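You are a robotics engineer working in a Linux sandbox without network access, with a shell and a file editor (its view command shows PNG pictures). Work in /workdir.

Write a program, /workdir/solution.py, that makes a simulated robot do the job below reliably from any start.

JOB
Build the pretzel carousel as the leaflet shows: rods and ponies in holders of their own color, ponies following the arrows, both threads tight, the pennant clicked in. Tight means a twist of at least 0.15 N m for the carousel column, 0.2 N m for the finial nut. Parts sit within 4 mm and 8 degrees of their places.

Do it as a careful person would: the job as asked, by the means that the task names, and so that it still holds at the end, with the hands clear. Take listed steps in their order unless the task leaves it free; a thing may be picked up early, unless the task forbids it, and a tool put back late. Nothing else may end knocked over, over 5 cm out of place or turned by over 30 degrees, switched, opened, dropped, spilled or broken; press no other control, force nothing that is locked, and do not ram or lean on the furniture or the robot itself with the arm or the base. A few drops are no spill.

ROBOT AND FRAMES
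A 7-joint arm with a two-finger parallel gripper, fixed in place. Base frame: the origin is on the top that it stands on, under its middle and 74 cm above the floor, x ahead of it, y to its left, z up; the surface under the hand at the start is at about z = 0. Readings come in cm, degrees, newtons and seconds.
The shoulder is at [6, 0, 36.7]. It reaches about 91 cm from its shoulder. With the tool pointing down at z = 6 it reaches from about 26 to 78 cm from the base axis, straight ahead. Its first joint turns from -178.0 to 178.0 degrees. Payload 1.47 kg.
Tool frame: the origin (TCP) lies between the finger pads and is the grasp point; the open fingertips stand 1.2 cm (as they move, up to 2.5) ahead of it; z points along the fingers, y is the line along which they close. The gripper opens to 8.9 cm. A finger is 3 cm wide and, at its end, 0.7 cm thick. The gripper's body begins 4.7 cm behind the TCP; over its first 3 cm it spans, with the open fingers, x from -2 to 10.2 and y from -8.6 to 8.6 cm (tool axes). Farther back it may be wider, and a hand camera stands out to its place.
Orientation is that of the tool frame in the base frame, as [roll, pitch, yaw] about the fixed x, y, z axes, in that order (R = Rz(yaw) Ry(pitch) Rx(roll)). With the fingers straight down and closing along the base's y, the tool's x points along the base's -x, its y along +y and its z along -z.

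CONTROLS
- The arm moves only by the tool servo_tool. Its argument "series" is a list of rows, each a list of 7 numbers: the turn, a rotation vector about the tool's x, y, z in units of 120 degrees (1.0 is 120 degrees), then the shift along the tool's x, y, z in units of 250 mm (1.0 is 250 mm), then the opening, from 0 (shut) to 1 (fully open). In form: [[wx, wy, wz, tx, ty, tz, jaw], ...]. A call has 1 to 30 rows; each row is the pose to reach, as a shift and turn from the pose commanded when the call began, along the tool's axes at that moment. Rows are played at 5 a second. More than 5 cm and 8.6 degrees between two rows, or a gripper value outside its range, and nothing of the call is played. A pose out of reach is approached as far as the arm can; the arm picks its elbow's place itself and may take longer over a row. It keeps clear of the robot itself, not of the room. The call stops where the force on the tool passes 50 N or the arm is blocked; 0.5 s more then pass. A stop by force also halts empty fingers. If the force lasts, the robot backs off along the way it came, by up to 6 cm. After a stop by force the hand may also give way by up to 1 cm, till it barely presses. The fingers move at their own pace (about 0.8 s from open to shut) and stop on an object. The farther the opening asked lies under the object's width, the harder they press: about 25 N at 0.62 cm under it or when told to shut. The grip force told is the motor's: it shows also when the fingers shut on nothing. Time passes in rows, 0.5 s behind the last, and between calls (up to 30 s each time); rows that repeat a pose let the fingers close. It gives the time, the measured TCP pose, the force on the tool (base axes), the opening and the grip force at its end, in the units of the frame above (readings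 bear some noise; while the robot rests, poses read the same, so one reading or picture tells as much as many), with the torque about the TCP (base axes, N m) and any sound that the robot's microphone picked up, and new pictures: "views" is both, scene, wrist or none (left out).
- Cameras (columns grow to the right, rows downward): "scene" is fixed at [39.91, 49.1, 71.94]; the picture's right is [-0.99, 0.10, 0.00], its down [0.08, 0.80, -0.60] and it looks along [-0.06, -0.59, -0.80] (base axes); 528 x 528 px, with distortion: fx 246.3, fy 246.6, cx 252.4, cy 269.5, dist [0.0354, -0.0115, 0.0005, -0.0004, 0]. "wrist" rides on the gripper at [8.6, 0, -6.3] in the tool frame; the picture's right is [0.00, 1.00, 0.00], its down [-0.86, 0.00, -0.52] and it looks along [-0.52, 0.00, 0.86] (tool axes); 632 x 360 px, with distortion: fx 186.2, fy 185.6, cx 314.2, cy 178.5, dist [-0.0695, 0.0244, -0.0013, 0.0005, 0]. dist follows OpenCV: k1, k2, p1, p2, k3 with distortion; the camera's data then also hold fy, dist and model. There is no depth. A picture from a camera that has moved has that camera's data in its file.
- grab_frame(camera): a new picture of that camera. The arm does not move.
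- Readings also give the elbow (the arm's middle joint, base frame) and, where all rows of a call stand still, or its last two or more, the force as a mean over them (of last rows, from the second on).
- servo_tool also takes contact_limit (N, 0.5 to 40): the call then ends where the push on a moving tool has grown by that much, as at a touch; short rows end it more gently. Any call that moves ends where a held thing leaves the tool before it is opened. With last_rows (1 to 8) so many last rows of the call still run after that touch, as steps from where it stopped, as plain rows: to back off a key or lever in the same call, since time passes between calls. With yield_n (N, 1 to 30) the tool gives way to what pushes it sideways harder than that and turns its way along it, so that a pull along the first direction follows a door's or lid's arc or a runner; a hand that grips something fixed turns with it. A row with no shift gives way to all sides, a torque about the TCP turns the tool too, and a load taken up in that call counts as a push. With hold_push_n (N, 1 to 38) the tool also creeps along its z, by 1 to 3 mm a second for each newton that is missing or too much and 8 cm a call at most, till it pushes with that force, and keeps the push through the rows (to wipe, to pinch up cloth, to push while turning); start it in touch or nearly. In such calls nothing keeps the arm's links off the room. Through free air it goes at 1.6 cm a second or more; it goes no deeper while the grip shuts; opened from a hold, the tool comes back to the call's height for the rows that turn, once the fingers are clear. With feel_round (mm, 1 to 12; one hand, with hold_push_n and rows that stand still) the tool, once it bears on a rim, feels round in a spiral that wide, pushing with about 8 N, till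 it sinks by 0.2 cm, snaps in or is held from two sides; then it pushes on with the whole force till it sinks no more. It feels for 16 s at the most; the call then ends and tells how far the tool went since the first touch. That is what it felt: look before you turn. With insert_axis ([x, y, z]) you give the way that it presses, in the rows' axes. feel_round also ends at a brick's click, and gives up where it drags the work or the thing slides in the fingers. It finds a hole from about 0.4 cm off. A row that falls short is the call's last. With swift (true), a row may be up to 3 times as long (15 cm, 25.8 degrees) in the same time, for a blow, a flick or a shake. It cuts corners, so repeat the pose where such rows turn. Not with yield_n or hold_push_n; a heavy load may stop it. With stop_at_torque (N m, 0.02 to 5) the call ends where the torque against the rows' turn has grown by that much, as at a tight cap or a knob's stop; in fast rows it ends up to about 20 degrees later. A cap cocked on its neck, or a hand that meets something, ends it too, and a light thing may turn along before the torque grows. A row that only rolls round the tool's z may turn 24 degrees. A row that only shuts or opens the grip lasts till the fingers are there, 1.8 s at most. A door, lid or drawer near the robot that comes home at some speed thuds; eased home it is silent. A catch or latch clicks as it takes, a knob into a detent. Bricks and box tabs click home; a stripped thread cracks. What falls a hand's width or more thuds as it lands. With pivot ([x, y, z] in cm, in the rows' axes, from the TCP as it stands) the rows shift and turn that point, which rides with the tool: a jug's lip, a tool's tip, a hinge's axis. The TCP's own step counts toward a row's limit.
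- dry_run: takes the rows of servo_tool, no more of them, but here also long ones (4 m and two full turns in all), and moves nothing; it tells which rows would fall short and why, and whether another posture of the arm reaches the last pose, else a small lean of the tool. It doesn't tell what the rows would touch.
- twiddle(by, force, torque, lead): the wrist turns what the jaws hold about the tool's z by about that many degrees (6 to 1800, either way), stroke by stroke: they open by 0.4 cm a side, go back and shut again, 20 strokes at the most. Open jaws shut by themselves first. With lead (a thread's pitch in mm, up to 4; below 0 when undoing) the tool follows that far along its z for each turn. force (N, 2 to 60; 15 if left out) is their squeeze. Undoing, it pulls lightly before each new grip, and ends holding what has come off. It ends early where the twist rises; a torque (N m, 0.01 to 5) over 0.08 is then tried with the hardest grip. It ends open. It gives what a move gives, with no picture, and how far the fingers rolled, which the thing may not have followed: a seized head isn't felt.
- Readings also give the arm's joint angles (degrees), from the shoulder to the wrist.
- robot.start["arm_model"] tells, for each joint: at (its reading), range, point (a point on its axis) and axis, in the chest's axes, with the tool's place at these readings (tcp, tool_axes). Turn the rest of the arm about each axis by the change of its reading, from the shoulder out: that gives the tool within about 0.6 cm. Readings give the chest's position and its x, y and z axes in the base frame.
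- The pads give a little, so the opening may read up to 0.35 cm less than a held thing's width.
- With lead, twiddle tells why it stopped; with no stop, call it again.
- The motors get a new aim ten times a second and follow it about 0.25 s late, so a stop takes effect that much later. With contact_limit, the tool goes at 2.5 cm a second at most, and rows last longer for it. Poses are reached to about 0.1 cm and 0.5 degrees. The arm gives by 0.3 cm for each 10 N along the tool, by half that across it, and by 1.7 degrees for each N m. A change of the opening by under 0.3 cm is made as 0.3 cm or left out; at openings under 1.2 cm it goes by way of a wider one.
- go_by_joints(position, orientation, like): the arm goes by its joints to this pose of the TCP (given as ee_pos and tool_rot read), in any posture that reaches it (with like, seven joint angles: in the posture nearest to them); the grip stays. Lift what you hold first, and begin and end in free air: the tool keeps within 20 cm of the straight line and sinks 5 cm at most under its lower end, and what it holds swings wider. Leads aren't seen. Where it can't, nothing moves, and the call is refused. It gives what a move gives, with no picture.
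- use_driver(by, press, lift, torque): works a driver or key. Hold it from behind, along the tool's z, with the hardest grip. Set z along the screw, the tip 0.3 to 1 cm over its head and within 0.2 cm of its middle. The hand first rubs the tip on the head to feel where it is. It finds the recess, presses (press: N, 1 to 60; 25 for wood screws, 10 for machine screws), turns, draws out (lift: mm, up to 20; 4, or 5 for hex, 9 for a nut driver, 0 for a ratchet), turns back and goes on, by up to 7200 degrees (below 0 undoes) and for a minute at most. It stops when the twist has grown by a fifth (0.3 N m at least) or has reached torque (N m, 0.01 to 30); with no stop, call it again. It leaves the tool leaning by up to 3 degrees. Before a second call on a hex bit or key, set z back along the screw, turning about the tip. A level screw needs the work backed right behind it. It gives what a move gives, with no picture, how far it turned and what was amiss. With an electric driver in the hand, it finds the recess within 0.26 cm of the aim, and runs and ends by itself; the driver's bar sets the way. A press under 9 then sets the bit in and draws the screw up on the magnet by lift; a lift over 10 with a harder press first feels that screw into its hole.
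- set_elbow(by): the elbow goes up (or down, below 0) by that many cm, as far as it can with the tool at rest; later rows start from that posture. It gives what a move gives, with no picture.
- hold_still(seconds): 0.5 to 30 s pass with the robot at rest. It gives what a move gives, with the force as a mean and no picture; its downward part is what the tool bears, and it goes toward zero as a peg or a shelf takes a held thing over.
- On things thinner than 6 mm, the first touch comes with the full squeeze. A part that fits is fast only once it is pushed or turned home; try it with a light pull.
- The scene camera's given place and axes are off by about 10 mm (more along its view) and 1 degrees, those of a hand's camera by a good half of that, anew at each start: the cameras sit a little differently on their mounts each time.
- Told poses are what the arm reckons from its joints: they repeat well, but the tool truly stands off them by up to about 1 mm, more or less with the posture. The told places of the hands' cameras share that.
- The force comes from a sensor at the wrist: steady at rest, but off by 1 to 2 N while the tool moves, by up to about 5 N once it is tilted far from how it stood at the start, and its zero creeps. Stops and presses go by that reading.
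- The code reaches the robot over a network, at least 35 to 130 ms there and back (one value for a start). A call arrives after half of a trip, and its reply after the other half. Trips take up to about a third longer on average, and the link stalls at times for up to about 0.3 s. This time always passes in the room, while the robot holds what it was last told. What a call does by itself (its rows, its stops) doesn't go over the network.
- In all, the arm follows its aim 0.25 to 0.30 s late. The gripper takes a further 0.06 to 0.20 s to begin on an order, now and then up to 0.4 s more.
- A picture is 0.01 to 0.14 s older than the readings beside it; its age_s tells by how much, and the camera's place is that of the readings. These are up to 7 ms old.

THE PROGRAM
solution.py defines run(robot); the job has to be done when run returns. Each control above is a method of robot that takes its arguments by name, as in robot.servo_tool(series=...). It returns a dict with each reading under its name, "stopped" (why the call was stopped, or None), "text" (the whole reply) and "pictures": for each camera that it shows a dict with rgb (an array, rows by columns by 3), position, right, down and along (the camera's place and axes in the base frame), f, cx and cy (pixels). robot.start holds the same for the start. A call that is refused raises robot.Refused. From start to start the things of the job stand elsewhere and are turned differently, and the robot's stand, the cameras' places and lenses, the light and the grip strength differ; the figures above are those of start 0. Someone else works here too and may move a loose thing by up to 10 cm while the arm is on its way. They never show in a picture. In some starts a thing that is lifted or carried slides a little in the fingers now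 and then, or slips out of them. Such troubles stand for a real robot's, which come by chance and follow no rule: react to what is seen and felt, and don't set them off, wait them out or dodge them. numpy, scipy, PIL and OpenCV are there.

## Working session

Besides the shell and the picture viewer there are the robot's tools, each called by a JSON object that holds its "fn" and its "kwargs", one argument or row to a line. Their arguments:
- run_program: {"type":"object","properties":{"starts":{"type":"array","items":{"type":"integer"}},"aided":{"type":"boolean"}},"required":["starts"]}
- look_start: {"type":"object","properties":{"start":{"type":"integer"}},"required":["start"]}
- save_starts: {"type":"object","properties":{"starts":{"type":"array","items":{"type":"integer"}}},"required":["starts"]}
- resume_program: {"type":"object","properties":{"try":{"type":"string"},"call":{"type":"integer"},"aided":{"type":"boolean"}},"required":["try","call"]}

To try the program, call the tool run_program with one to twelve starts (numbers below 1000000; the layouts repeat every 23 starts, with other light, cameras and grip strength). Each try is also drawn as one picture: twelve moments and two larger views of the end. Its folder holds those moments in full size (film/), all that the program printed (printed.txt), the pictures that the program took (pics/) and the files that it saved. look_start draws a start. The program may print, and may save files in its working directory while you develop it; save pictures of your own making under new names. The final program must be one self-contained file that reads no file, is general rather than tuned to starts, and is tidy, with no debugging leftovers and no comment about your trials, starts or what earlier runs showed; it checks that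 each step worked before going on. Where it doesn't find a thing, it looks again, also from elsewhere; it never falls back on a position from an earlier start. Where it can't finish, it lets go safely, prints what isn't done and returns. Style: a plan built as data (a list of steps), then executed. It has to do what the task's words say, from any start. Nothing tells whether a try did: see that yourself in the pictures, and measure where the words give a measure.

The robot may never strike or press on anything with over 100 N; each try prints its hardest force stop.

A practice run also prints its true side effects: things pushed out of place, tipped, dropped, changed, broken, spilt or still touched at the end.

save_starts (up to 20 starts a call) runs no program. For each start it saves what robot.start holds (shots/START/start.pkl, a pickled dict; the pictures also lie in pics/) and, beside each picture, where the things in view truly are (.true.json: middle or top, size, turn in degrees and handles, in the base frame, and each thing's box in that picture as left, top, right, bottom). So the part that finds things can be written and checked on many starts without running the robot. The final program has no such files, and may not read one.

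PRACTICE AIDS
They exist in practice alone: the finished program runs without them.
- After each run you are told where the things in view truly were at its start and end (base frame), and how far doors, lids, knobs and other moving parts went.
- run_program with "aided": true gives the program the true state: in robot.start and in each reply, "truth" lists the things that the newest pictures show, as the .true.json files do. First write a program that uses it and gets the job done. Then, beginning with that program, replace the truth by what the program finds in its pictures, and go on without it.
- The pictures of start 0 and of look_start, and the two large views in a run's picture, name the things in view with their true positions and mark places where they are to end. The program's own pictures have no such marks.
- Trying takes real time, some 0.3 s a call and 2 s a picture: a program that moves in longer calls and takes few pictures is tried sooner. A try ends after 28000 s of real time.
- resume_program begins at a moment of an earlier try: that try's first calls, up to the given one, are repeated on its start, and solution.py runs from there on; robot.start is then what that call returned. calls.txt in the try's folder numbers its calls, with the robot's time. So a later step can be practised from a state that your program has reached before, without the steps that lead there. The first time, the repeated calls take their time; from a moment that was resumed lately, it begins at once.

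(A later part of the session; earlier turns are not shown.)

```bash
cd /workdir/src && cat e_table.py f_shapes.py g_fit.py
```

```text
# ---------------------------------------------------------------- the table and the room

TALLEST = 28.0


def grid(xs, ys, z=0.0):
    return np.stack(np.meshgrid(xs, ys, [z], indexing="ij"), axis=-1)[:, :, 0]


class Table:
    """The teal top as a rectangle, x along its length. Whatever stands beyond its ends is taken for a wall."""

    def __init__(self, views):
        cells = grid(np.arange(-130.0, 131), np.arange(-130.0, 131))
        teal, seen = np.zeros((2,) + cells.shape[:2], np.uint8)
        for view in views:
            uv = view.project(cells)
            shown = view.inside(uv) & (np.linalg.norm(cells - view.eye, axis=-1) < 3 * view.eye[2])
            teal |= shown & is_teal(sample(tones(cv2.GaussianBlur(view.smooth, (0, 0), 1.0)), uv))
            seen |= shown
        count, labels, stats, _ = cv2.connectedComponentsWithStats(cv2.morphologyEx(teal, cv2.MORPH_OPEN, None))
        if count < 2 or stats[1:, 4].max() < 1500:
            raise Trouble("the table top is not in view")
        main = 1 + np.argmax(stats[1:, 4])
        away = cv2.distanceTransform((labels != main).astype(np.uint8), cv2.DIST_L2, 3)
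        top = np.isin(labels, [k for k in range(1, count) if stats[k, 4] > 60 and away[labels == k].min() < 25])
        rim = top & (cv2.erode(top.astype(np.uint8), None) == 0)
        true_edge = cv2.erode(seen, None, iterations=2)[rim] > 0

        def support(yaw):
            q = (cells[rim] @ rot("z", yaw))[:, :2]
            return np.exp(-(np.minimum(q - q.min(axis=0), q.max(axis=0) - q).min(axis=1)[true_edge] / 2) ** 2).sum()

        yaw = max(np.arange(0, 90, 0.5), key=support)
        extent = np.ptp(cells[rim] @ rot("z", yaw), axis=0)
        yaw += 90 * (extent[1] > extent[0])
        q = cells[rim] @ rot("z", yaw)
        self.T = frame(rot("z", yaw) @ (q.min(axis=0) + q.max(axis=0)) / 2, rot("z", yaw))
        self.half = np.ptp(q, axis=0)[:2] / 2
        x, y = self.half
        self.top = box(-x, x, -y, y, -10, 0, self.T)
        self.unexplored = box(-x, x, -y, y, 0, TALLEST, self.T)
        self.room = STAND
        for s in (-1, 1):
            self.room += box(s * x, s * (x + 80), -200, 200, -10, 200, self.T)
            self.room += box(-x, x, s * y, s * (y + 80), -10, TALLEST, self.T)

    def inset(self, P):
        """How far points lie inside the table's edges."""
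        return (self.half - np.abs(apply(inv(self.T), P)[..., :2])).min(axis=-1)


# ---------------------------------------------------------------- the kit's shapes (cm, z up from each part's foot)

ROUND = tuple(range(0, 360, 15))
LEANS = (-45, -30, -15, 0, 15, 30, 45)
EDGEWISE = frame(R=rot("x", 90))

# 'swivel' is the yaw by which the shutting fingers turn the thing.
Grip = collections.namedtuple("Grip", "pose width opening cost swivel", defaults=(0.0, 0.0))
Rest = collections.namedtuple("Rest", "pose grips")


def pinches(point, width, sides, leans=LEANS, best=0, cost=0.0, short=0.0):
    """Grips round a vertical through the point, with the fingers' lowest corner at the point's height."""
    grips = []
    for side, lean in itertools.product(sides, leans):
        corner = 1.2 * np.clip(lean / 35, -1, 1)
        offset = polar(short * np.sign(lean), side, (1.5 - abs(corner)) * abs(math.sin(math.radians(lean))))
        pose = hand_pose(point + offset, side, lean) @ frame((-corner, 0, -tip_reach(width)))
        grips.append(Grip(pose, width, round(width + 1.2, 1), cost + (abs(lean - best) / 30) ** 2))
    return grips


def rest(grips, pose=np.eye(4)):
    """A way to lie on the table; the grips are given as it lies there."""
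    return Rest(pose, [grip._replace(pose=inv(pose) @ grip.pose) for grip in grips])


def on_its_side(height, tilt=90.0):
    return frame((0, 0, height), rot("y", tilt))


class Shape:
    """solids give the outline, blocks the bulk, spots the colours; turns are the yaws that leave it the same."""

    def __init__(self, solids, blocks, spots, turns=(0,), rests=None):
        self.solids, self.blocks, self.turns = solids, blocks, turns
        self.spots = [(colour, np.array(P, float)) for colour, P in spots]
        self.rests = rests or {"upright": rest([])}
        self.balls = blocks.balls()


def stack(*tiers):
    return sum((cylinder(*tier) for tier in tiers), Blocks())


def on_axis(*heights):
    return [(0, 0, z) for z in heights]


BASE_TOP = 2.6
SLOTS = [flat(0, 0, 60 * k) @ flat(7.44, 0, 90, BASE_TOP) for k in range(6)]
CUPS = [flat(0, 0, 60 * k + 30) @ flat(4.01, 0, 0, BASE_TOP) for k in range(6)]
ARROWS = [flat(0, 0, 60 * k + 30) @ flat(7.85, 0, 90, BASE_TOP) for k in range(6)]
SLOT_RIM = [(x, y, 1.2) for x in (-0.9, 0, 0.9) for y in (-0.55, 0.55)]
CUP_RIM = ring(0.9, 1.6, 6)

BASE = Shape(
    [Lathe([(9.2, 0), (9.2, BASE_TOP), (0, BASE_TOP)], pitch=0.8)]
    + [Prism(outline, 0, 1.2, T) for T in SLOTS for outline in (rectangle(1.41, 0.75), rectangle(1.05, 0.39)[::-1])]
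    + [Lathe([(1.075, 0), (1.075, 1.62), (0.8, 1.62), (0.55, 0)], T) for T in CUPS],
    stack((9.2, 0, BASE_TOP), (0.4, BASE_TOP, 3.9))
    + sum((box(-1.41, 1.41, -0.75, 0.75, 0, 1.2, T) for T in SLOTS), Blocks())
    + sum((cylinder(1.075, 0, 1.62, T) for T in CUPS), Blocks()),
    [("brown", np.r_[ring(1.8, BASE_TOP, 6), ring(6.3, BASE_TOP, 6, 30), ring(8.5, BASE_TOP, 12, 15)]),
     ("paint", np.concatenate([apply(T, SLOT_RIM[::5]) for T in SLOTS])),
     ("candy", np.concatenate([apply(T, CUP_RIM[::3]) for T in CUPS]))],
    turns=range(0, 360, 60),
    rests={"upright": rest(pinches((0, 0, 2.8), 0.8, ROUND))})

COLUMN = Shape(
    [Lathe([(0, 0), (1.47, 0), (1.47, 1.6), (1.12, 1.6), (1.12, 7.8), (0.8, 7.8), (0.8, 14), (0.39, 14),
            (0.39, 17.1), (0, 17.1)])],
    stack((1.47, 0, 1.6), (1.12, 1.6, 7.8), (0.8, 7.8, 14), (0.39, 14, 17.1)),
    [("brass", [(0, y, 0.8) for y in (-0.8, 0, 0.8)]), ("candy", [(0, y, z) for y in (-0.6, 0.6) for z in (2.5, 4, 5.5, 7)]),
     ("white", on_axis(9, 10.5, 12, 13.3))],
    turns=ROUND,
    rests={"lying": rest([grip for along, width, cost in ((6, 2.2, 0), (3.6, 2.2, 1), (9.5, 1.6, 2))
                          for grip in pinches((along, 0, 0.25), width, (0, 180), cost=cost)], on_its_side(1.47, 93)),
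           "upright": rest(pinches((0, 0, 11.3), 1.6, ROUND) + pinches((0, 0, 5.2), 2.2, ROUND, (-45, 45), cost=0.5))})

GUIDE = Shape(
    [Lathe([(0.85, 0), (5.5, 0), (5.5, 0.5), (1.39, 0.5), (1.39, 2), (0.85, 2), (0.85, 0)])]
    + [Lathe([(2, 0.5), (0.95, 0.5), (0.95, 0), (2, 0)], frame(p)) for p in ring(4, 0, 6, 30)],
    stack((5.5, 0, 0.5), (1.39, 0.5, 2)),
    [("brass", np.r_[ring(2.2, 0.5, 6), ring(4.4, 0.5, 6), ring(4.9, 0.5, 12, 15)]), ("table", ring(4, 0, 6, 30))],
    turns=range(0, 360, 60),
    rests={"upright": rest(pinches((0, 0, 0.7), 2.7, ROUND, (-45, -36, -25, 25, 36, 45), best=-10))})

ROD = Shape(
    [Lathe([(0, 0), (0.6, 0), (0.6, 3.2), (0.75, 3.2), (0.75, 12.1), (0.5, 12.4), (0, 12.4)])],
    stack((0.6, 0, 3.2), (0.75, 3.2, 12.4)),
    [("own", on_axis(4.5, 6.5, 8.5, 10, 11.5))],
    turns=ROUND,
    rests={"upright": rest(pinches((0, 0, 10.3), 1.4, ROUND, best=8)),
           "lying": rest(pinches((10.5, 0, 0.15), 1.4, (0, 180)), on_its_side(0.75))})

PONY_PROFILE = [
    (-2.3, 3.15), (-2.1, 3.7), (-1.87, 3.65), (-1.88, 2.9), (-2.17, 2.2), (-2.2, 1.55), (-1.87, 1.55), (-1.75, 2.2),
    (-1.15, 2.85), (1.1, 2.85), (1.42, 2.15), (1.32, 1.55), (1.6, 1.55), (1.85, 2.15), (1.62, 2.85), (2.15, 2.85),
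    (2.45, 2.35), (2.65, 2.4), (2.45, 3.1), (1.72, 3.55), (1.8, 4.7), (2.3, 4.5), (2.6, 4.6), (2.6, 4.85), (1.9, 5.7),
    (1.8, 6.05), (1.5, 5.75), (0.95, 5.45), (0.35, 4.45), (-0.8, 4.33), (-1.3, 4.35), (-1.6, 4.15), (-2.15, 4.2),
    (-2.6, 3.7), (-2.65, 2.85)]

PONY = Shape(
    [Prism(PONY_PROFILE, -0.4, 0.4, EDGEWISE, faces=(1, -1))],
    box(-1.0, 1.0, -0.35, 0.35, 0, 1.1) + box(-0.35, 0.35, -0.35, 0.35, 1.1, 2.85) + box(-2.6, 2.6, -0.4, 0.4, 2.85, 4.2)
    + box(0.8, 2.3, -0.4, 0.4, 4.2, 5.6),
    [("own", [(-1.4, 0, 3.6), (0.8, 0, 3.5), (1.25, 0, 4.2), (1.5, 0, 5.1)])],
    rests={"upright": rest(pinches((0, 0, 1.9), 5.3, (90, 270), LEANS + (-38, -22, 22, 38))
                           + pinches((0, 0, 1.9), 5.3, (90, 270), (-45, -38, 30, 38), cost=2.0, short=0.6)
                           + pinches((-0.2, 0, 2.9), 0.8, (0, 180), cost=1.0)),
           "on its left": rest(pinches((0, 3.3, 0.12), 5.3, (90, 270)), frame((0, 0, 0.4), rot("x", -90))),
           "on its right": rest(pinches((0, -3.3, 0.12), 5.3, (90, 270)), frame((0, 0, 0.4), rot("x", 90)))})

CANOPY = Shape(
    [Lathe([(9.1, 0), (9.2, 0), (9.2, 1.6), (4.8, 3.9), (1.28, 4.6), (1.28, 5.8), (0.45, 5.8), (0.45, 4.6)], pitch=0.4)],
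    stack((9.2, 0, 1.6), (8.2, 1.6, 2.5), (6.5, 2.5, 3.4), (4.8, 3.4, 4.1), (2.6, 4.1, 4.55), (1.28, 4.55, 5.8)),
    [("candy", np.r_[ring(3.2, 4.2, 7), ring(6, 3.3, 11)]), ("candy", ring(8.3, 2.1, 17)), ("pink", ring(7, 2.8, 21)),
     ("brass", ring(0.8, 5.8, 4))],
    turns=ROUND,
    rests={"upright": rest(pinches((0, 0, 4.72), 2.55, ROUND, best=-10))})

NUT = Shape(
    [Lathe([(0, 0), (1.38, 0), (1.38, 1.37), (0.8, 1.75), (0.8, 2.7), (0.46, 2.7), (0.3, 2.4)], pitch=0.2)],
    stack((1.38, 0, 1.4), (0.8, 1.4, 2.7)),
    [("brass", ring(0.85, 1.2, 6))],
    turns=ROUND,
    rests={"upright": rest(pinches((0, 0, 0.2), 2.7, ROUND))})

PENNANT = Shape(
    [Lathe([(0, 0), (0.3, 0), (0.3, 4.5), (0, 4.5)], pitch=0.2),
     Prism([(0.3, 2.2), (3.6, 3.2), (0.3, 4.25)], -0.05, 0.05, EDGEWISE, 0.2, (1, -1))],
    cylinder(0.3, 0, 4.5) + box(0.3, 1.8, -0.05, 0.05, 2.5, 3.95) + box(1.8, 3.2, -0.05, 0.05, 2.9, 3.55),
    [("green", [(1.0, 0, 3.2), (1.8, 0, 3.2)])],
    rests={"upright": rest([grip._replace(opening=opening, swivel=swivel)
                            for swivel, opening in ((0, 2.2), (35, 3.4), (-35, 3.4), (55, 4.6), (-55, 4.6))
                            for grip in pinches((0, 0, 2.0), 0.6, (swivel, swivel + 180), cost=abs(swivel) / 12)])})

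SOCKETS = [flat(0, 7.6 - 3.8 * k, 0, 1.2) for k in range(6)]
PENNANT_SOCKET = flat(0, 11.8, 0, 1.27)
PENNANT_SAG = frame(R=rot("y", 7))

RACK = Shape(
    [Prism([(-2.4, -13.25), (2.4, -13.25), (2.4, 13.75), (-2.4, 13.75)], 0, 1.2, pitch=0.6, faces=(1, -1))],
    box(-2.4, 2.4, -13.25, 13.75, 0, 1.2) + cylinder(0.7, 1.2, 2.3, flat(0, 11.8))
    + sum((cylinder(1.05, 0, 1.8, T) for T in SOCKETS), Blocks()),
    [("wood", [(x, y, 1.2) for x in (-1.7, 1.7) for y in np.linspace(-12.3, 12.8, 9)]),
     ("wood", [(-1.3, 12.8, 1.2), (0, 13.1, 1.2), (1.3, 12.8, 1.2)])])

STALLS = [flat(x, y, 0, 1.0) for x in (-4.3, 4.3) for y in (-6, 0, 6)]

TRAY = Shape(
    [Prism(rectangle(7.8, 8.5), 0, 1.0, pitch=0.6, faces=(1, -1))],
    box(-7.8, 7.8, -8.5, 8.5, 0, 1.0) + sum((box(-1.45, 1.45, -0.8, 0.8, 0, 1.1, T) for T in STALLS), Blocks()),
    [("wood", [(x, y, 1) for x in (-7, -3.5, 0, 3.5, 7) for y in (-7.7, -3, 3, 7.7)])],
    turns=(0, 180))

PEG_BLOCK = Shape(
    [Prism(rectangle(3.2, 3.2), 0, 1.2, faces=(1, -1))],
    box(-3.2, 3.2, -3.2, 3.2, 0, 1.2) + cylinder(0.4, 1.2, 2.4),
    [("wood", [(x, y, 1.2) for x in (-2.4, 0, 2.4) for y in (-2.4, 0, 2.4) if x or y])],
    turns=range(0, 360, 90))

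SHEET = frame(R=rot("x", 61))

LEAFLET = Shape(
    [Prism([(-21, 0), (21, 0), (21, 30.4), (-21, 30.4)], -0.1, 0, SHEET, 1.5, (1, -1))],
    box(-21, 21, 0, 30.4, -0.6, 0, SHEET) + box(-21, 21, 1, 19.3, 0, 0.5) + box(-14, 14, 0, 24, -8, 0, SHEET),
    [("white", apply(SHEET, [(x, y, 0) for x in np.linspace(-20, 20, 9) for y in rows])) for rows in ((1.2,), (9, 18, 28))]
    + [("white", apply(SHEET, [(x, y, 0) for y in (1.2, 4, 7)])) for x in (-20, 20)]
    + [("table", [(x, -1.2, 0) for x in np.linspace(-20, 20, 9)]), ("inside", [(-12, 15, 0), (12, 15, 0)])])


# ---------------------------------------------------------------- things and where they sit

# A place for a thing: 'turns' are the yaws that fit as well, 'lift' is how far above it the thing is free,
# 'depth' how far it goes in below the last rim that could hold it up, 'spins' whether the hand turns round there.
Seat = collections.namedtuple("Seat", "host pose turns lift depth spins rest", defaults=(ROUND, 1.0, 1.2, False, "upright"))


class Thing:
    """Something on the table. Its pose is kept relative to its host, so it follows whatever it stands in."""

    def __init__(self, name, shape, colour=None, berths=()):
        self.name, self.shape, self.colour, self.berths = name, shape, colour, berths
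        self.host, self.local, self.seat, self.guests, self.marks = None, np.eye(4), None, [], []
        self.rest = next(iter(shape.rests))

    def __str__(self):
        return f"{self.colour} {self.name}" if self.colour else self.name

    @property
    def T(self):
        return self.host.T @ self.local if self.host else self.local

    @property
    def held(self):
        return self.host.held if isinstance(self.host, Thing) else self.host is not None

    def put(self, local, host=None, rest="upright", seat=None):
        if self.host:
            self.host.guests.remove(self)
        if host:
            host.guests.append(self)
        self.host, self.local, self.rest, self.seat = host, local, rest, seat
        return self

    def settle(self, seat, turn=0.0):
        return self.put(seat.pose @ flat(0, 0, turn), seat.host, seat.rest, seat)

    def root(self):
        return self.host.root() if isinstance(self.host, Thing) else self

    def family(self):
        return [self] + [member for guest in self.guests for member in guest.family()]

    def blocks(self):
        return self.shape.blocks.moved(self.T)


def bulk(things):
    return sum((thing.blocks() for thing in things), Blocks())


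def seat_pose(seat, turn=0.0):
    return (seat.host.T if seat.host else np.eye(4)) @ seat.pose @ flat(0, 0, turn)


class Scene:
    """The table and the things on it, as last seen."""

    def __init__(self, table):
        self.table, self.things, self.explored = table, [], False

    def others(self, things=()):
        return [thing for thing in self.things if thing not in things and not thing.held]

    def obstacles(self, without=()):
        return self.table.room + self.table.top + (bulk(self.others(without)) if self.explored else self.table.unexplored)

    def spots(self, thing, shoulder, rest="upright"):
        """Seats on the bare table: roomy ones at a handy distance from the arm first."""
        P = apply(self.table.T, grid(*(np.arange(-h, h, 2.0) for h in self.table.half)).reshape(-1, 3))
        balls = moved_balls(thing.shape.rests[rest].pose, thing.shape.balls)
        middle = (balls.min(axis=0) + balls.max(axis=0))[:2] / 2
        size = (np.linalg.norm(balls[:, :2] - middle, axis=1) + balls[:, 3]).max()
        blocks = self.table.room + bulk(self.others(thing.family()))
        foot, waist, head = (blocks.nearest(P + z * UP) for z in (1, 8, 20))
        foot = np.minimum(foot, waist) - size
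        cost = (((np.linalg.norm((P - shoulder)[:, :2], axis=1) - 44) / 12) ** 2 + 4 * np.maximum(0, 1 - head / 26)
                + 1.5 * np.maximum(0, 1 - foot / 8) + np.linalg.norm(P - thing.T[:3, 3], axis=1) / 50)
        cost[(foot < 1.5) | (self.table.inset(P) < size + 3)] = np.inf
        while np.isfinite(cost.min()):
            p = P[np.argmin(cost)]
            cost[np.linalg.norm(P - p, axis=1) < 8] = np.inf
            if rest == "upright":
                yield Seat(None, flat(*p[:2], yaw_of(thing.T)))
                continue
            for yaw in heading(p - shoulder) + np.array([70, -70]):
                yield Seat(None, flat(*p[:2], yaw) @ flat(*-middle) @ thing.shape.rests[rest].pose, (0,), rest=rest)


# ---------------------------------------------------------------- fitting outlines to pictures

def twist(x):
    return frame(x[:3], Rotation.from_rotvec(x[3:], degrees=True).as_matrix())


def seen_outline(things, view, hiders):
    """Points on the things' outlines that the view should show, their pixels and the outline's normals there."""
    rows = []
    for thing in things:
        for solid in thing.shape.solids:
            W = thing.T @ solid.T
            r = solid.outline(apply(inv(W), view.eye))
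            rows.append(np.c_[apply(W, r[:, :3]), r[:, 3:6] @ W[:3, :3].T, r[:, 6:] @ W[:3, :3].T])
    rows = np.concatenate(rows)
    rows = rows[view.inside(view.project(rows[:, :3]), 5)]
    for blocks, grow in ((bulk(things), -0.06), (hiders, 0.1), (view.gripper if things[0].held else view.hand, 0.15)):
        rows = rows[~blocks.hides(view.eye, rows[:, :3], grow)]
    P, along = rows[:, :3], rows[:, 3:6] / np.linalg.norm(rows[:, 3:6], axis=1, keepdims=True)
    uv = view.project(P)
    tangent = view.project(P + 0.01 * along) - uv
    normal = tangent[:, ::-1] * (-1, 1) / (np.linalg.norm(tangent, axis=1, keepdims=True) + 1e-12)
    outward = ((view.project(P + 0.01 * rows[:, 6:]) - uv) * normal).sum(axis=1, keepdims=True)
    return P, uv, normal * np.sign(outward)


def edge_offsets(view, uv, normal, radius):
    """Pixels along each normal to the nearest clear edge, or nan. A wide search heeds only where the table begins."""
    steps = np.arange(-radius - 1, radius + 1.01, 0.25)
    line = sample(view.likeness("table") if radius > 6 else view.smooth, uv[:, None] + normal[:, None] * steps[:, None])
    change, steps = line[:, 8:] - line[:, :-8], steps[4:-4]
    contrast = 50 * change if radius > 6 else np.linalg.norm(change, axis=2)
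    peaks = np.zeros(contrast.shape, bool)
    peaks[:, 2:-2] = (contrast[:, 2:-2] >= contrast[:, 1:-3]) & (contrast[:, 2:-2] > contrast[:, 3:-1])
    k = np.clip(np.argmax(peaks * contrast * np.exp(-0.5 * (steps / radius) ** 2), axis=1), 2, len(steps) - 3)
    i = np.arange(len(k))
    a, b, c = contrast[i, k - 2], contrast[i, k], contrast[i, k + 2]
    offset = steps[k] + 0.5 * np.clip(0.5 * (a - c) / np.minimum(a - 2 * b + c, -1e-6), -1, 1)
    return np.where(peaks[i, k] & (b > 14), offset, np.nan)


class Fit:
    """A thing whose pose is to be fitted: 'spread' tells how far it may be off along and about the axes of 'about'."""

    def __init__(self, thing, scene, spread, about=None):
        self.thing, self.spread = thing, np.maximum(spread, 1e-4)
        self.members = [member for member in thing.family() if norm((member.T - thing.T)[:2, 3]) < 0.5]
        self.hiders = STAND + bulk(scene.others(self.members))
        self.about = frame(thing.T[:3, 3]) if about is None else about
        self.before = thing.T
        self.count, self.match = 0, 0.0

    def set(self, x):
        T = self.about @ twist(x) @ inv(self.about) @ self.before
        self.thing.local = inv(self.thing.host.T) @ T if self.thing.host else T


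def slopes(T, P, pull):
    """Change of the pixel offsets with a shift (cm) and a turn (degrees) in the frame T."""
    pull = pull @ T[:3, :3]
    return np.c_[pull, np.cross(apply(inv(T), P), pull) * math.pi / 180]


def adjust(fits, views, radii=(5, 3, 2, 1.5), mount=None):
    """Moves the things till their outlines lie on the pictures' edges; with 'mount' also the camera on its bracket."""
    spread = np.concatenate([fit.spread for fit in fits] + [np.full(6, 1e-4 if mount is None else 0.7)])
    x = np.zeros(len(spread))
    for radius in radii:
        A, b, owner = [], [], []
        for (k, fit), view in itertools.product(enumerate(fits), views):
            P, uv, normal = seen_outline(fit.members, view, fit.hiders)
            pull = np.stack([((view.project(P + 0.01 * e) - uv) * normal).sum(axis=1) * 100 for e in np.eye(3)], axis=1)
            J = np.zeros((len(P), len(x)))
            J[:, 6 * k:6 * k + 6], J[:, -6:] = slopes(fit.about @ twist(x[6 * k:6 * k + 6]), P, pull), -slopes(view.T, P, pull)
            A.append(J)
            b.append(edge_offsets(view, uv, normal, radius))
            owner.append(np.full(len(P), k))
        A, b, owner = np.concatenate(A), np.concatenate(b), np.concatenate(owner)
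        found, b, step = np.isfinite(b), np.nan_to_num(b), np.zeros(len(x))
        for scale in np.maximum(0.35, 0.6 * radius * 0.7 ** np.arange(10)):
            weight = 2 * found / (1 + ((b - A @ step) / scale / 1.5) ** 2) ** 2
            step = np.linalg.solve((A.T * weight) @ A + np.diag(spread ** -2), (A.T * weight) @ b - x / spread ** 2)
        close = found & (np.abs(b - A @ step) < 0.8)
        x += step
        for k, fit in enumerate(fits):
            fit.set(x[6 * k:6 * k + 6])
            fit.count = int((owner == k).sum())
            fit.match = close[owner == k].sum() / max(fit.count, 1)
        for view in views if mount is not None else ():
            view.T = view.told @ mount @ twist(x[-6:])
    return None if mount is None else mount @ twist(x[-6:])
```

```bash
cd /workdir/src && cat h_search.py i_motion.py j_arm.py k_mover.py l_eyes.py
```

```text
# ---------------------------------------------------------------- finding things by their colours

CELL = 0.5
BORDER = 70


def colour_spots(things):
    """The things' coloured points that show from above, in groups of one colour (base frame)."""
    spots = collections.defaultdict(list)
    for thing in things:
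        cover = bulk(other for other in things if other is not thing)
        for k, (colour, P) in enumerate(thing.shape.spots + thing.marks):
            P = apply(thing.T, P)
            shown = ~cover.hides(thing.T[:3, 3] + 500 * UP, P + 0.3 * UP)
            if shown.any() and colour != "green":
                spots[thing.colour if colour == "own" else colour, thing.name, k].append(P[shown])
    return [(key[0], np.concatenate(P)) for key, P in spots.items()]


def tones_at(P, views, hiders):
    """The tones of those points that the views show."""
    seen = []
    for view in views:
        uv = view.project(P)
        seen.append(sample(view.tone, uv[view.inside(uv) & ~(hiders + view.hand).hides(view.eye, P, 0.1)]))
    return np.concatenate(seen)


def agreement(colour, P, views, hiders):
    """Mean likeness of points to a colour; the less the views show of them, the nearer to a half."""
    likeness = likenesses(tones_at(P, views, hiders))[colour]
    return (likeness.sum() + 0.25) / (len(likeness) + 0.5)


class Chart:
    """What several views show over the table, as layers of colour at any height."""

    def __init__(self, table, views, hiders):
        self.table, self.views = table, views
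        self.places = apply(table.T, grid(*(np.arange(-h, h, CELL) for h in table.half)))
        self.layers = {("inside", 0): np.pad(np.ones(self.places.shape[:2], np.float32), BORDER)}
        self.clear = []
        for view in views:
            rows, columns = view.rgb.shape[:2]
            rays = view.rays(grid(np.arange(2, columns, 4), np.arange(2, rows, 4))[..., :2])
            ends = view.eye + rays * (view.eye[2] / np.maximum(-rays[:, 2:], 0.2))
            hidden = (view.hand + hiders).hides(view.eye, ends, 0.4).reshape(-1, len(range(2, rows, 4))).T
            self.clear.append(cv2.resize(1 - hidden.astype(np.float32), (columns, rows)))

    def layer(self, colour, z):
        if (colour, z) not in self.layers:
            total, weight = 0.02, 0.1
            for view, clear in zip(self.views, self.clear):
                uv = view.project(self.places + z * UP)
                shown = view.inside(uv) * sample(clear, uv)
                total, weight = total + shown * sample(view.likeness(colour), uv), weight + shown
            self.layers[colour, z] = np.pad((total / weight).astype(np.float32), BORDER, constant_values=0.2)
        return self.layers[colour, z]

    def scores(self, spots, yaw):
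        """How well the spots, turned by yaw, fit with their origin at each place on the table."""
        rows, columns = self.places.shape[:2]
        score = 1.0
        for colour, P, floor in spots:
            total = np.zeros((rows, columns), np.float32)
            for (i, j, _), z in zip(np.round(P @ rot("z", yaw).T / CELL).astype(int) + BORDER, np.round(P[:, 2] * 2) / 2):
                total += self.layer(colour, z)[i:i + rows, j:j + columns]
            score = score * (floor + (1.03 - floor) * total / len(P))
        return score ** (1 / len(spots))

    def search(self, thing, rest, taken, near=None):
        """The best (score, pose) for a thing that lies that way off the taken blocks, and any rival turned about."""
        before, thing.local = thing.local, thing.shape.rests[rest].pose
        spots, blocks = [(colour, P, 0.03) for colour, P in colour_spots(thing.family())], thing.blocks()
        thing.local = before
        around = grid(np.arange(-23, 23, 0.4), np.arange(-23, 23, 0.4)).reshape(-1, 3)
        around = around[np.abs(np.minimum(blocks.nearest(around + 0.4 * UP), blocks.nearest(around + 1.2 * UP)) - 1.2) < 0.2]
        spots.append(("table", around[np.argsort(np.arctan2(around[:, 1], around[:, 0]))][::max(1, len(around) // 28)], 0.28))
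        allowed = taken.nearest(self.places.reshape(-1, 3) + 0.8 * UP).reshape(self.places.shape[:2]) > 0.3
        if near is not None:
            allowed &= np.linalg.norm((self.places - near)[..., :2], axis=-1) < 18
        period = 360 if rest != "upright" or thing.marks or thing.guests else 360 / len(thing.shape.turns)
        count = math.ceil(math.radians(period) * max(np.abs(P[:, :2]).max() for _, P, _ in spots) / 0.8)
        found = []
        for yaw in np.arange(count) * period / count:
            score = self.scores(spots, yaw) * allowed
            k = np.unravel_index(np.argmax(score), score.shape)
            found.append((score[k], flat(*self.places[k][:2], yaw_of(self.table.T) + yaw) @ thing.shape.rests[rest].pose))
        found.sort(key=lambda result: -result[0])
        rivals = [result for result in found if result[0] > 0.75 * found[0][0] and turn_between(result[1], found[0][1]) > 100]
        return found[:1] + rivals[:1]


# ---------------------------------------------------------------- postures and routes

BRANCHES = [(0, 0), (30, 0), (-30, 0), (60, 0), (-60, 0), (85, 0), (-85, 0), (30, 1), (-30, 1), (60, 1), (-60, 1)]
LEAST_SLACK = np.array([8, 8, 8, 3.5, 10, 12, 12])
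ARM_MARGIN = 2.5
TRAVEL_MARGIN = 2.2


def padded(balls, margin):
    return balls + (0, 0, 0, margin)


def hand_balls(width, load=np.zeros((0, 4))):
    return np.r_[finger_balls(width), palm_balls(width), load]


class Motion:
    """Finds postures and routes that keep the arm, and the balls that ride on its tool, off given blocks."""

    def __init__(self, start):
        self.kin = Kinematics(start)

    def within_limits(self, Q):
        return (self.kin.slack(Q) > LEAST_SLACK).all(axis=-1)

    def strain(self, Q):
        """Cost of postures: near a limit or a singularity the arm is apt to swing its elbow."""
        tight = np.maximum(0, 1 - self.kin.slack(Q) / (3 * LEAST_SLACK)).sum(axis=-1)
        return (2.5 * tight + np.abs(Q[..., 2]) / 45 + 1.2 * (np.abs(Q[..., 4]) > 100)
                + 1.5 * np.maximum(0, 1 - np.abs(Q[..., 5]) / 20) + 2 * np.maximum(0, 1 - Q[..., 3] / 40))

    def postures(self, goals):
        """For each goal, its postures as (strain, joints), the easiest first."""
        found = [[] for _ in goals]
        for roll, flip in BRANCHES if len(goals) else ():
            Q, ok = self.kin.solve(goals, roll, flip)
            strain = self.strain(Q)
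            for k in np.flatnonzero(ok & self.within_limits(Q)):
                found[k].append((strain[k], Q[k]))
        return [sorted(options, key=lambda option: option[0]) for options in found]

    def spare(self, q, riders, blocks):
        """Room to spare in one posture; below 0 something is too near."""
        links = self.kin.links(q[None])[0]
        arm = arm_balls(links)
        riders = moved_balls(links[6] @ self.kin.tool, riders)
        trunk, outer = arm[ARM_LINKS <= 2], np.r_[arm[ARM_LINKS == 5], riders[::3]]
        own = (np.linalg.norm(trunk[:, None, :3] - outer[:, :3], axis=2) - trunk[:, 3:] - outer[:, 3]).min()
        return min(blocks.gap(padded(arm[ARM_LINKS > 0], ARM_MARGIN)), blocks.gap(riders), own - 1.0)

    def swing(self, a, b):
        """Postures on the way from a to b, close enough to miss nothing between them."""
        n = math.ceil(np.abs(b - a) @ (0.8, 0.8, 0.5, 0.6, 0.35, 0.35, 0.15) / 1.5) + 1
        return np.linspace(a, b, n + 1)

    def route(self, a, b, riders, blocks):
        """Postures to pass on the way from a to b, b included; None where there is no way."""
        riders = padded(riders, TRAVEL_MARGIN - 0.4)
        floors = {0: min(0, self.spare(a, riders, blocks) - 0.2), 1: min(0, self.spare(b, riders, blocks) - 0.2)}
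        nodes = np.array([a, b] + self.vias(a, b, riders, blocks))
        cost = np.linalg.norm((nodes[:, None] - nodes) * (1, 1, 0.6, 0.8, 0.6, 0.6, 0.4), axis=2) + 25
        free = set()
        for _ in range(150):
            _, before = dijkstra(cost, indices=1, return_predecessors=True)
            if before[0] < 0:
                return None
            path = [0]
            while path[-1] != 1:
                path.append(before[path[-1]])
            for i, j in zip(path, path[1:]):
                if (i, j) not in free:
                    Q = self.swing(nodes[i], nodes[j])
                    floor = np.linspace(floors.get(i, 0), floors.get(j, 0), len(Q))
                    order = np.random.default_rng(0).permutation(len(Q))
                    if any(self.spare(Q[k], riders, blocks) < floor[k] for k in order):
                        cost[i, j] = cost[j, i] = np.inf
                        break
                    free.add((i, j))
            else:
                return list(nodes[path[1:]])
        return None

    def vias(self, a, b, riders, blocks):
        """Free postures that a route may use: both ends raised or drawn in, and some scattered between them."""
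        seeds, goals = [], []
        for q in (a, b, (a + b) / 2):
            T = self.kin.forward(q)[0]
            out = (T[:3, 3] - self.kin.shoulder) * (1, 1, 0)
            for rise, pull in itertools.product((6, 13, 22, 32), (0, 0.6)):
                seeds.append(q)
                goals.append(shifted(T, rise * UP + pull * (42 / norm(out) - 1) * out))
        Q, ok = self.kin.refine(seeds, np.array(goals), 25)
        Q = Q[ok]
        if len(Q):
            rng = np.random.default_rng(1)
            mixes = np.where(rng.random((60, 7)) < 0.5, Q[rng.integers(len(Q), size=60)], Q[rng.integers(len(Q), size=60)])
            Q = np.r_[Q, mixes + rng.normal(0, 12, (60, 7))]
        return [q for q in Q[(self.kin.slack(Q) > 3).all(axis=1)] if self.spare(q, riders, blocks) > 0.3]

    def legs(self, a, b):
        """The swing from a to b, cut into legs over which the tool stays near a straight line."""
        P = self.kin.forward(np.linspace(a, b, 9))[:, :3, 3]
        astray = np.linalg.norm(P - np.linspace(P[0], P[-1], 9), axis=1).max()
        if astray < 14 and P[:, 2].min() > min(P[0, 2], P[-1, 2]) - 3:
            return [b]
        return self.legs(a, (a + b) / 2) + self.legs((a + b) / 2, b)

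    def along(self, q, poses):
        """Postures that follow poses from q, as far as the arm can without a jump."""
        Q, ok = self.kin.refine(np.tile(q, (len(poses), 1)), np.array(poses), 25)
        ok &= self.within_limits(Q) & (np.abs(np.diff(np.r_[[q], Q], axis=0)).max(axis=1) < 14)
        return Q[:np.argmin(np.r_[ok, False])]


# ---------------------------------------------------------------- the arm

class Arm:
    """The robot's controls in terms of frames, with the latest readings. It is the host of what it holds."""

    def __init__(self, robot):
        self.robot, self.reading, self.guests, self.clicks = robot, robot.start, [], 0
        self.asked_width = min(robot.start["gripper_width"], FULL_OPENING)

    @property
    def T(self):
        return frame(self.reading["ee_pos"], Rotation.from_euler("xyz", self.reading["tool_rot"], degrees=True).as_matrix())

    @property
    def joints(self):
        return np.array(self.reading["joint angles"], float)

    @property
    def width(self):
        return self.reading["gripper_width"]

    def call(self, control, **arguments):
        try:
            self.reading = getattr(self.robot, control)(**arguments)
        except self.robot.Refused as refusal:
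            raise Trouble(f"{control} was refused: {refusal}") from refusal
        return self.reading

    def play(self, rows, **options):
        jaw = self.asked_width / FULL_OPENING
        return self.call("servo_tool", series=[[*map(float, row), jaw] for row in rows], views="none", **options)

    def slide(self, goal, step=3.0, turn=6.0, **options):
        """Moves the tool straight to the goal; tells whether it got there without a stop."""
        while True:
            D = inv(self.T) @ goal
            w = Rotation.from_matrix(D[:3, :3]).as_rotvec(degrees=True)
            n = max(1, math.ceil(norm(D[:3, 3]) / step), math.ceil(norm(w) / turn))
            rows = [np.r_[w / 120, D[:3, 3] / 25] * k / n for k in range(1, min(n, 29) + 1)]
            if self.play(rows + rows[-1:], **options)["stopped"]:
                return False
            if n <= 29:
                return True

    def set_jaws(self, width):
        self.asked_width = min(max(width, 0.0), FULL_OPENING)
        self.play([np.zeros(6)])

    def swing(self, goal, posture):
        self.call("go_by_joints", position=goal[:3, 3].tolist(), like=posture.tolist(),
                  orientation=Rotation.from_matrix(goal[:3, :3]).as_euler("xyz", degrees=True).tolist())
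        if self.reading["stopped"]:
            raise Trouble(f"the arm was stopped on its way: {self.reading['stopped']}")

    def picture(self, camera="wrist"):
        return self.robot.grab_frame(camera=camera)["pictures"][camera]


# ---------------------------------------------------------------- travel

CRUISE = 15.0


def lowest(T, balls):
    return (apply(T, balls[:, :3])[:, 2] - balls[:, 3]).min()


class Mover:
    """Takes the hand and its load through free air, over all loose things where it can."""

    def __init__(self, arm, motion, scene):
        self.arm, self.motion, self.scene = arm, motion, scene

    def riders(self):
        loads = [moved_balls(load.local, load.shape.balls) for load in self.arm.guests]
        return np.concatenate([hand_balls(round(self.arm.width, 1))] + loads)

    def fits(self, posture):
        return self.motion.spare(posture, padded(self.riders(), TRAVEL_MARGIN), self.scene.obstacles()) > 0.3

    def go(self, goal, posture):
        """Tells whether there was a way."""
        here, riders, blocks = self.arm.joints, self.riders(), self.scene.obstacles()
        floor = box(-200, 200, -200, 200, -1, min(CRUISE, lowest(self.arm.T, riders), lowest(goal, riders)) - TRAVEL_MARGIN)
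        route = self.motion.route(here, posture, riders, blocks + floor) or self.motion.route(here, posture, riders, blocks)
        if route is None:
            return False
        stops = [q for a, b in zip([here] + route, route) for q in self.motion.legs(a, b)]
        for q in stops[:-1]:
            self.arm.swing(self.motion.kin.forward(q)[0], q)
        self.arm.swing(goal, posture)
        return True


# ---------------------------------------------------------------- looking and finding

ON_THE_TABLE = (1, 1, 0, 0, 0, 5)
WIDE_SEARCH = (9, 7, 4, 2.5, 1.5)
PONY_HEAD = [(1.3, 0, 4.9), (1.6, 0, 5.3), (2.0, 0, 5.0), (1.0, 0, 4.8)]
ARROW_BARBS = [(0.2, -0.32, 0), (0.2, 0.32, 0), (0.35, -0.25, 0), (0.35, 0.25, 0)]


class Eyes:
    """Takes pictures with the hand's camera and keeps the scene in step with them."""

    def __init__(self, mover):
        self.mover, self.arm, self.motion, self.scene = mover, mover.arm, mover.motion, mover.scene
        self.mount = np.eye(4)

    def look(self):
        return View(self.arm.picture(), self.mount, hand_blocks(self.arm.width).moved(self.arm.T), bulk(self.arm.guests))

    def views_of(self, target, distance, side=None, lean=-31):
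        """A picture of a point from a free place near the wished one, in a list that is empty where there is none."""
        load = bulk(self.arm.guests).moved(inv(self.arm.T))
        aims = [CAMERA_PLACE + distance * (CAMERA_LOOK + (0, aside, 0)) / math.hypot(1, aside) for aside in (0, 0.9, -0.9)]
        aims = aims[1:] if load.hides(CAMERA_PLACE, np.array(aims[:1]), 0.2)[0] else aims[:1]
        choices = list(itertools.product(range(0, 360, 20), (-60, -45, -31, -15, 0, 15), aims))
        goals = [hand_pose(target, s, t) @ frame(-aim) for s, t, aim in choices]
        options = [(0.5 * strain + abs(t - lean) / 15 + norm(q - self.arm.joints) / 80
                    + (0 if side is None else abs(wrap(s - side)) / 15), goal, q)
                   for (s, t, _), goal, postures in zip(choices, goals, self.motion.postures(goals))
                   for strain, q in postures]
        hiders = STAND + bulk(thing for thing in self.scene.others() if thing.shape is LEAFLET)
        free = ((goal, q) for _, goal, q in sorted(options, key=lambda option: option[0])
                if not hiders.hides(apply(goal, CAMERA_PLACE), target[None])[0] and self.mover.fits(q))
        return [self.look()] if any(self.mover.go(*place) for place in itertools.islice(free, 4)) else []

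    def survey(self, columns, rows, distance):
        """Pictures that together cover the table."""
        shoulder = self.motion.kin.shoulder * (1, 1, 0)
        spots = [apply(self.scene.table.T, (x, y, 0)) - shoulder for x in columns for y in rows]
        spots = [shoulder + d * np.clip(norm(d), 28, 68) / norm(d) for d in spots]
        views = []
        while spots:
            spots.sort(key=lambda spot: -norm(spot - self.arm.T[:3, 3]))
            views += self.views_of(spots.pop(), distance)
        return views

    def chart(self, views):
        return Chart(self.scene.table, views, STAND + bulk(t for t in self.scene.others() if t.shape is LEAFLET))

    def find(self, thing, chart, rests, near=None):
        """Puts a thing where the chart's views show it best; tells how convincing that is, from 0 to 1."""
        taken = cylinder(11, 0, 8) + bulk(self.scene.others(thing.family()))
        results = []
        for rest in rests:
            for score, pose in chart.search(thing.put(thing.T), rest, taken, near):
                fit = Fit(thing.put(pose), self.scene, ON_THE_TABLE)
                adjust([fit], chart.views, WIDE_SEARCH)
                results.append((score * fit.match, min(score, 1.15 * fit.match), thing.T, rest))
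        _, conviction, pose, rest = max(results, key=lambda result: result[0])
        thing.put(pose, rest=rest)
        return conviction

    def take_stock(self, kit):
        """Finds every thing of the kit, looking again from other places while one is missing."""
        self.arm.slide(shifted(self.arm.T, max(0, TALLEST + 8 - self.arm.T[2, 3]) * UP))
        views = []
        for columns, rows, distance in (((-33, 0, 33), (-15, 15), 46), ((-45, -15, 15, 45), (-25, 0, 25), 50)):
            views += self.survey(columns, rows, distance)
            self.scene.table, self.scene.things, missing = Table(views), [], []
            chart = self.chart(views)
            self.find(kit.base, chart, ["upright"])
            self.mount = adjust([Fit(kit.base, self.scene, ON_THE_TABLE)], views, WIDE_SEARCH, self.mount)
            chart = self.chart(views)
            for thing in kit.loose:
                if self.find(thing, chart, [thing.rest]) < 0.5:
                    missing.append(thing)
                    continue
                self.scene.things += thing.family()
                chart = self.chart(views) if thing is kit.leaflet else chart
            if not missing:
                break
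        if set(missing) - {kit.peg_block}:
            raise Trouble("not found: " + ", ".join(map(str, missing)))
        self.scene.explored = True
        return views

    def study(self, kit, views):
        """Looks closely at the holders, so as to settle the camera's mount, all colours and all directions."""
        shoulder, close = self.motion.kin.shoulder, []
        for turn in (0, 40):
            wishes = [(kit.base, (0, 0, BASE_TOP), 26, heading(kit.base.T[:3, 3] - shoulder) + s, -10) for s in (-120, -40, 40, 120)]
            wishes += [(kit.tray, (0, 0, 4), 27, yaw_of(kit.tray.T) + s, 10) for s in (-90, 90)]
            wishes += [(kit.rack, (0, 11.8, 4), 20, yaw_of(kit.rack.T) + 90, 0)]
            for thing, point, distance, side, lean in wishes:
                close += self.views_of(apply(thing.T, point), distance, side + turn, lean)
            self.mount = adjust([Fit(thing, self.scene, ON_THE_TABLE) for thing in (kit.base, kit.guide, kit.canopy)],
                                views + close, (4, 2.5, 1.5, 1.5), self.mount)
            adjust([Fit(thing, self.scene, ON_THE_TABLE) for thing in self.scene.things if not thing.host], views + close)
            if self.read_colours(kit, views + close) & self.read_directions(kit, close):
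                return
        raise Trouble("the colours or directions of the parts can't be made out")

    def read_colours(self, kit, views):
        """Names the colours of parts and holders; tells whether there is a holder for each part."""
        def colour_of(thing, P, colours):
            hiders = STAND + bulk(self.scene.others([thing]))
            return max(colours, key=lambda colour: agreement(colour, apply(thing.T, P), views, hiders))

        for part, colours in [(rod, ROD_COLOURS) for rod in kit.rods] + [(pony, PONY_COLOURS) for pony in kit.ponies]:
            part.colour = colour_of(part, part.shape.spots[0][1], colours)
        rims = [(apply(T, CUP_RIM), ROD_COLOURS) for T in CUPS] + [(apply(T, SLOT_RIM), PONY_COLOURS) for T in SLOTS]
        kit.base.marks = [(colour_of(kit.base, P, colours), P) for P, colours in rims]
        return sorted(part.colour for part in kit.rods + kit.ponies) == sorted(colour for colour, _ in kit.base.marks)

    def read_directions(self, kit, views):
        """Makes out which way the arrows, the ponies and the pennant point; tells whether all of it was plain."""
        half_turn = flat(0, 0, 180)
        lightness = [tones_at(np.concatenate([apply(kit.base.T @ T @ turn, ARROW_BARBS) for T in ARROWS]), views, STAND)[:, 2]
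                     for turn in (np.eye(4), half_turn)]
        margins = [np.mean(lightness[0]) - np.mean(lightness[1])]
        kit.ride = 0 if margins[0] > 0 else 180
        for pony in kit.ponies:
            hiders = STAND + bulk(self.scene.others([pony]))
            ahead, behind = (agreement(pony.colour, apply(T, PONY_HEAD), views, hiders) for T in (pony.T, pony.T @ half_turn))
            pony.local = pony.local if ahead > behind else pony.local @ half_turn
            margins.append(ahead - behind)
        pennant = kit.pennant
        hiders = STAND + bulk(self.scene.others([pennant, kit.rack]))
        flags = {yaw: agreement("green", apply(seat_pose(pennant.seat, yaw) @ PENNANT_SAG, pennant.shape.spots[0][1]), views, hiders)
                 for yaw in range(0, 360, 10)}
        yaw = max(flags, key=flags.get)
        pennant.local = pennant.seat.pose @ flat(0, 0, yaw) @ PENNANT_SAG
        return min(np.abs(margins)) > 0.08
```

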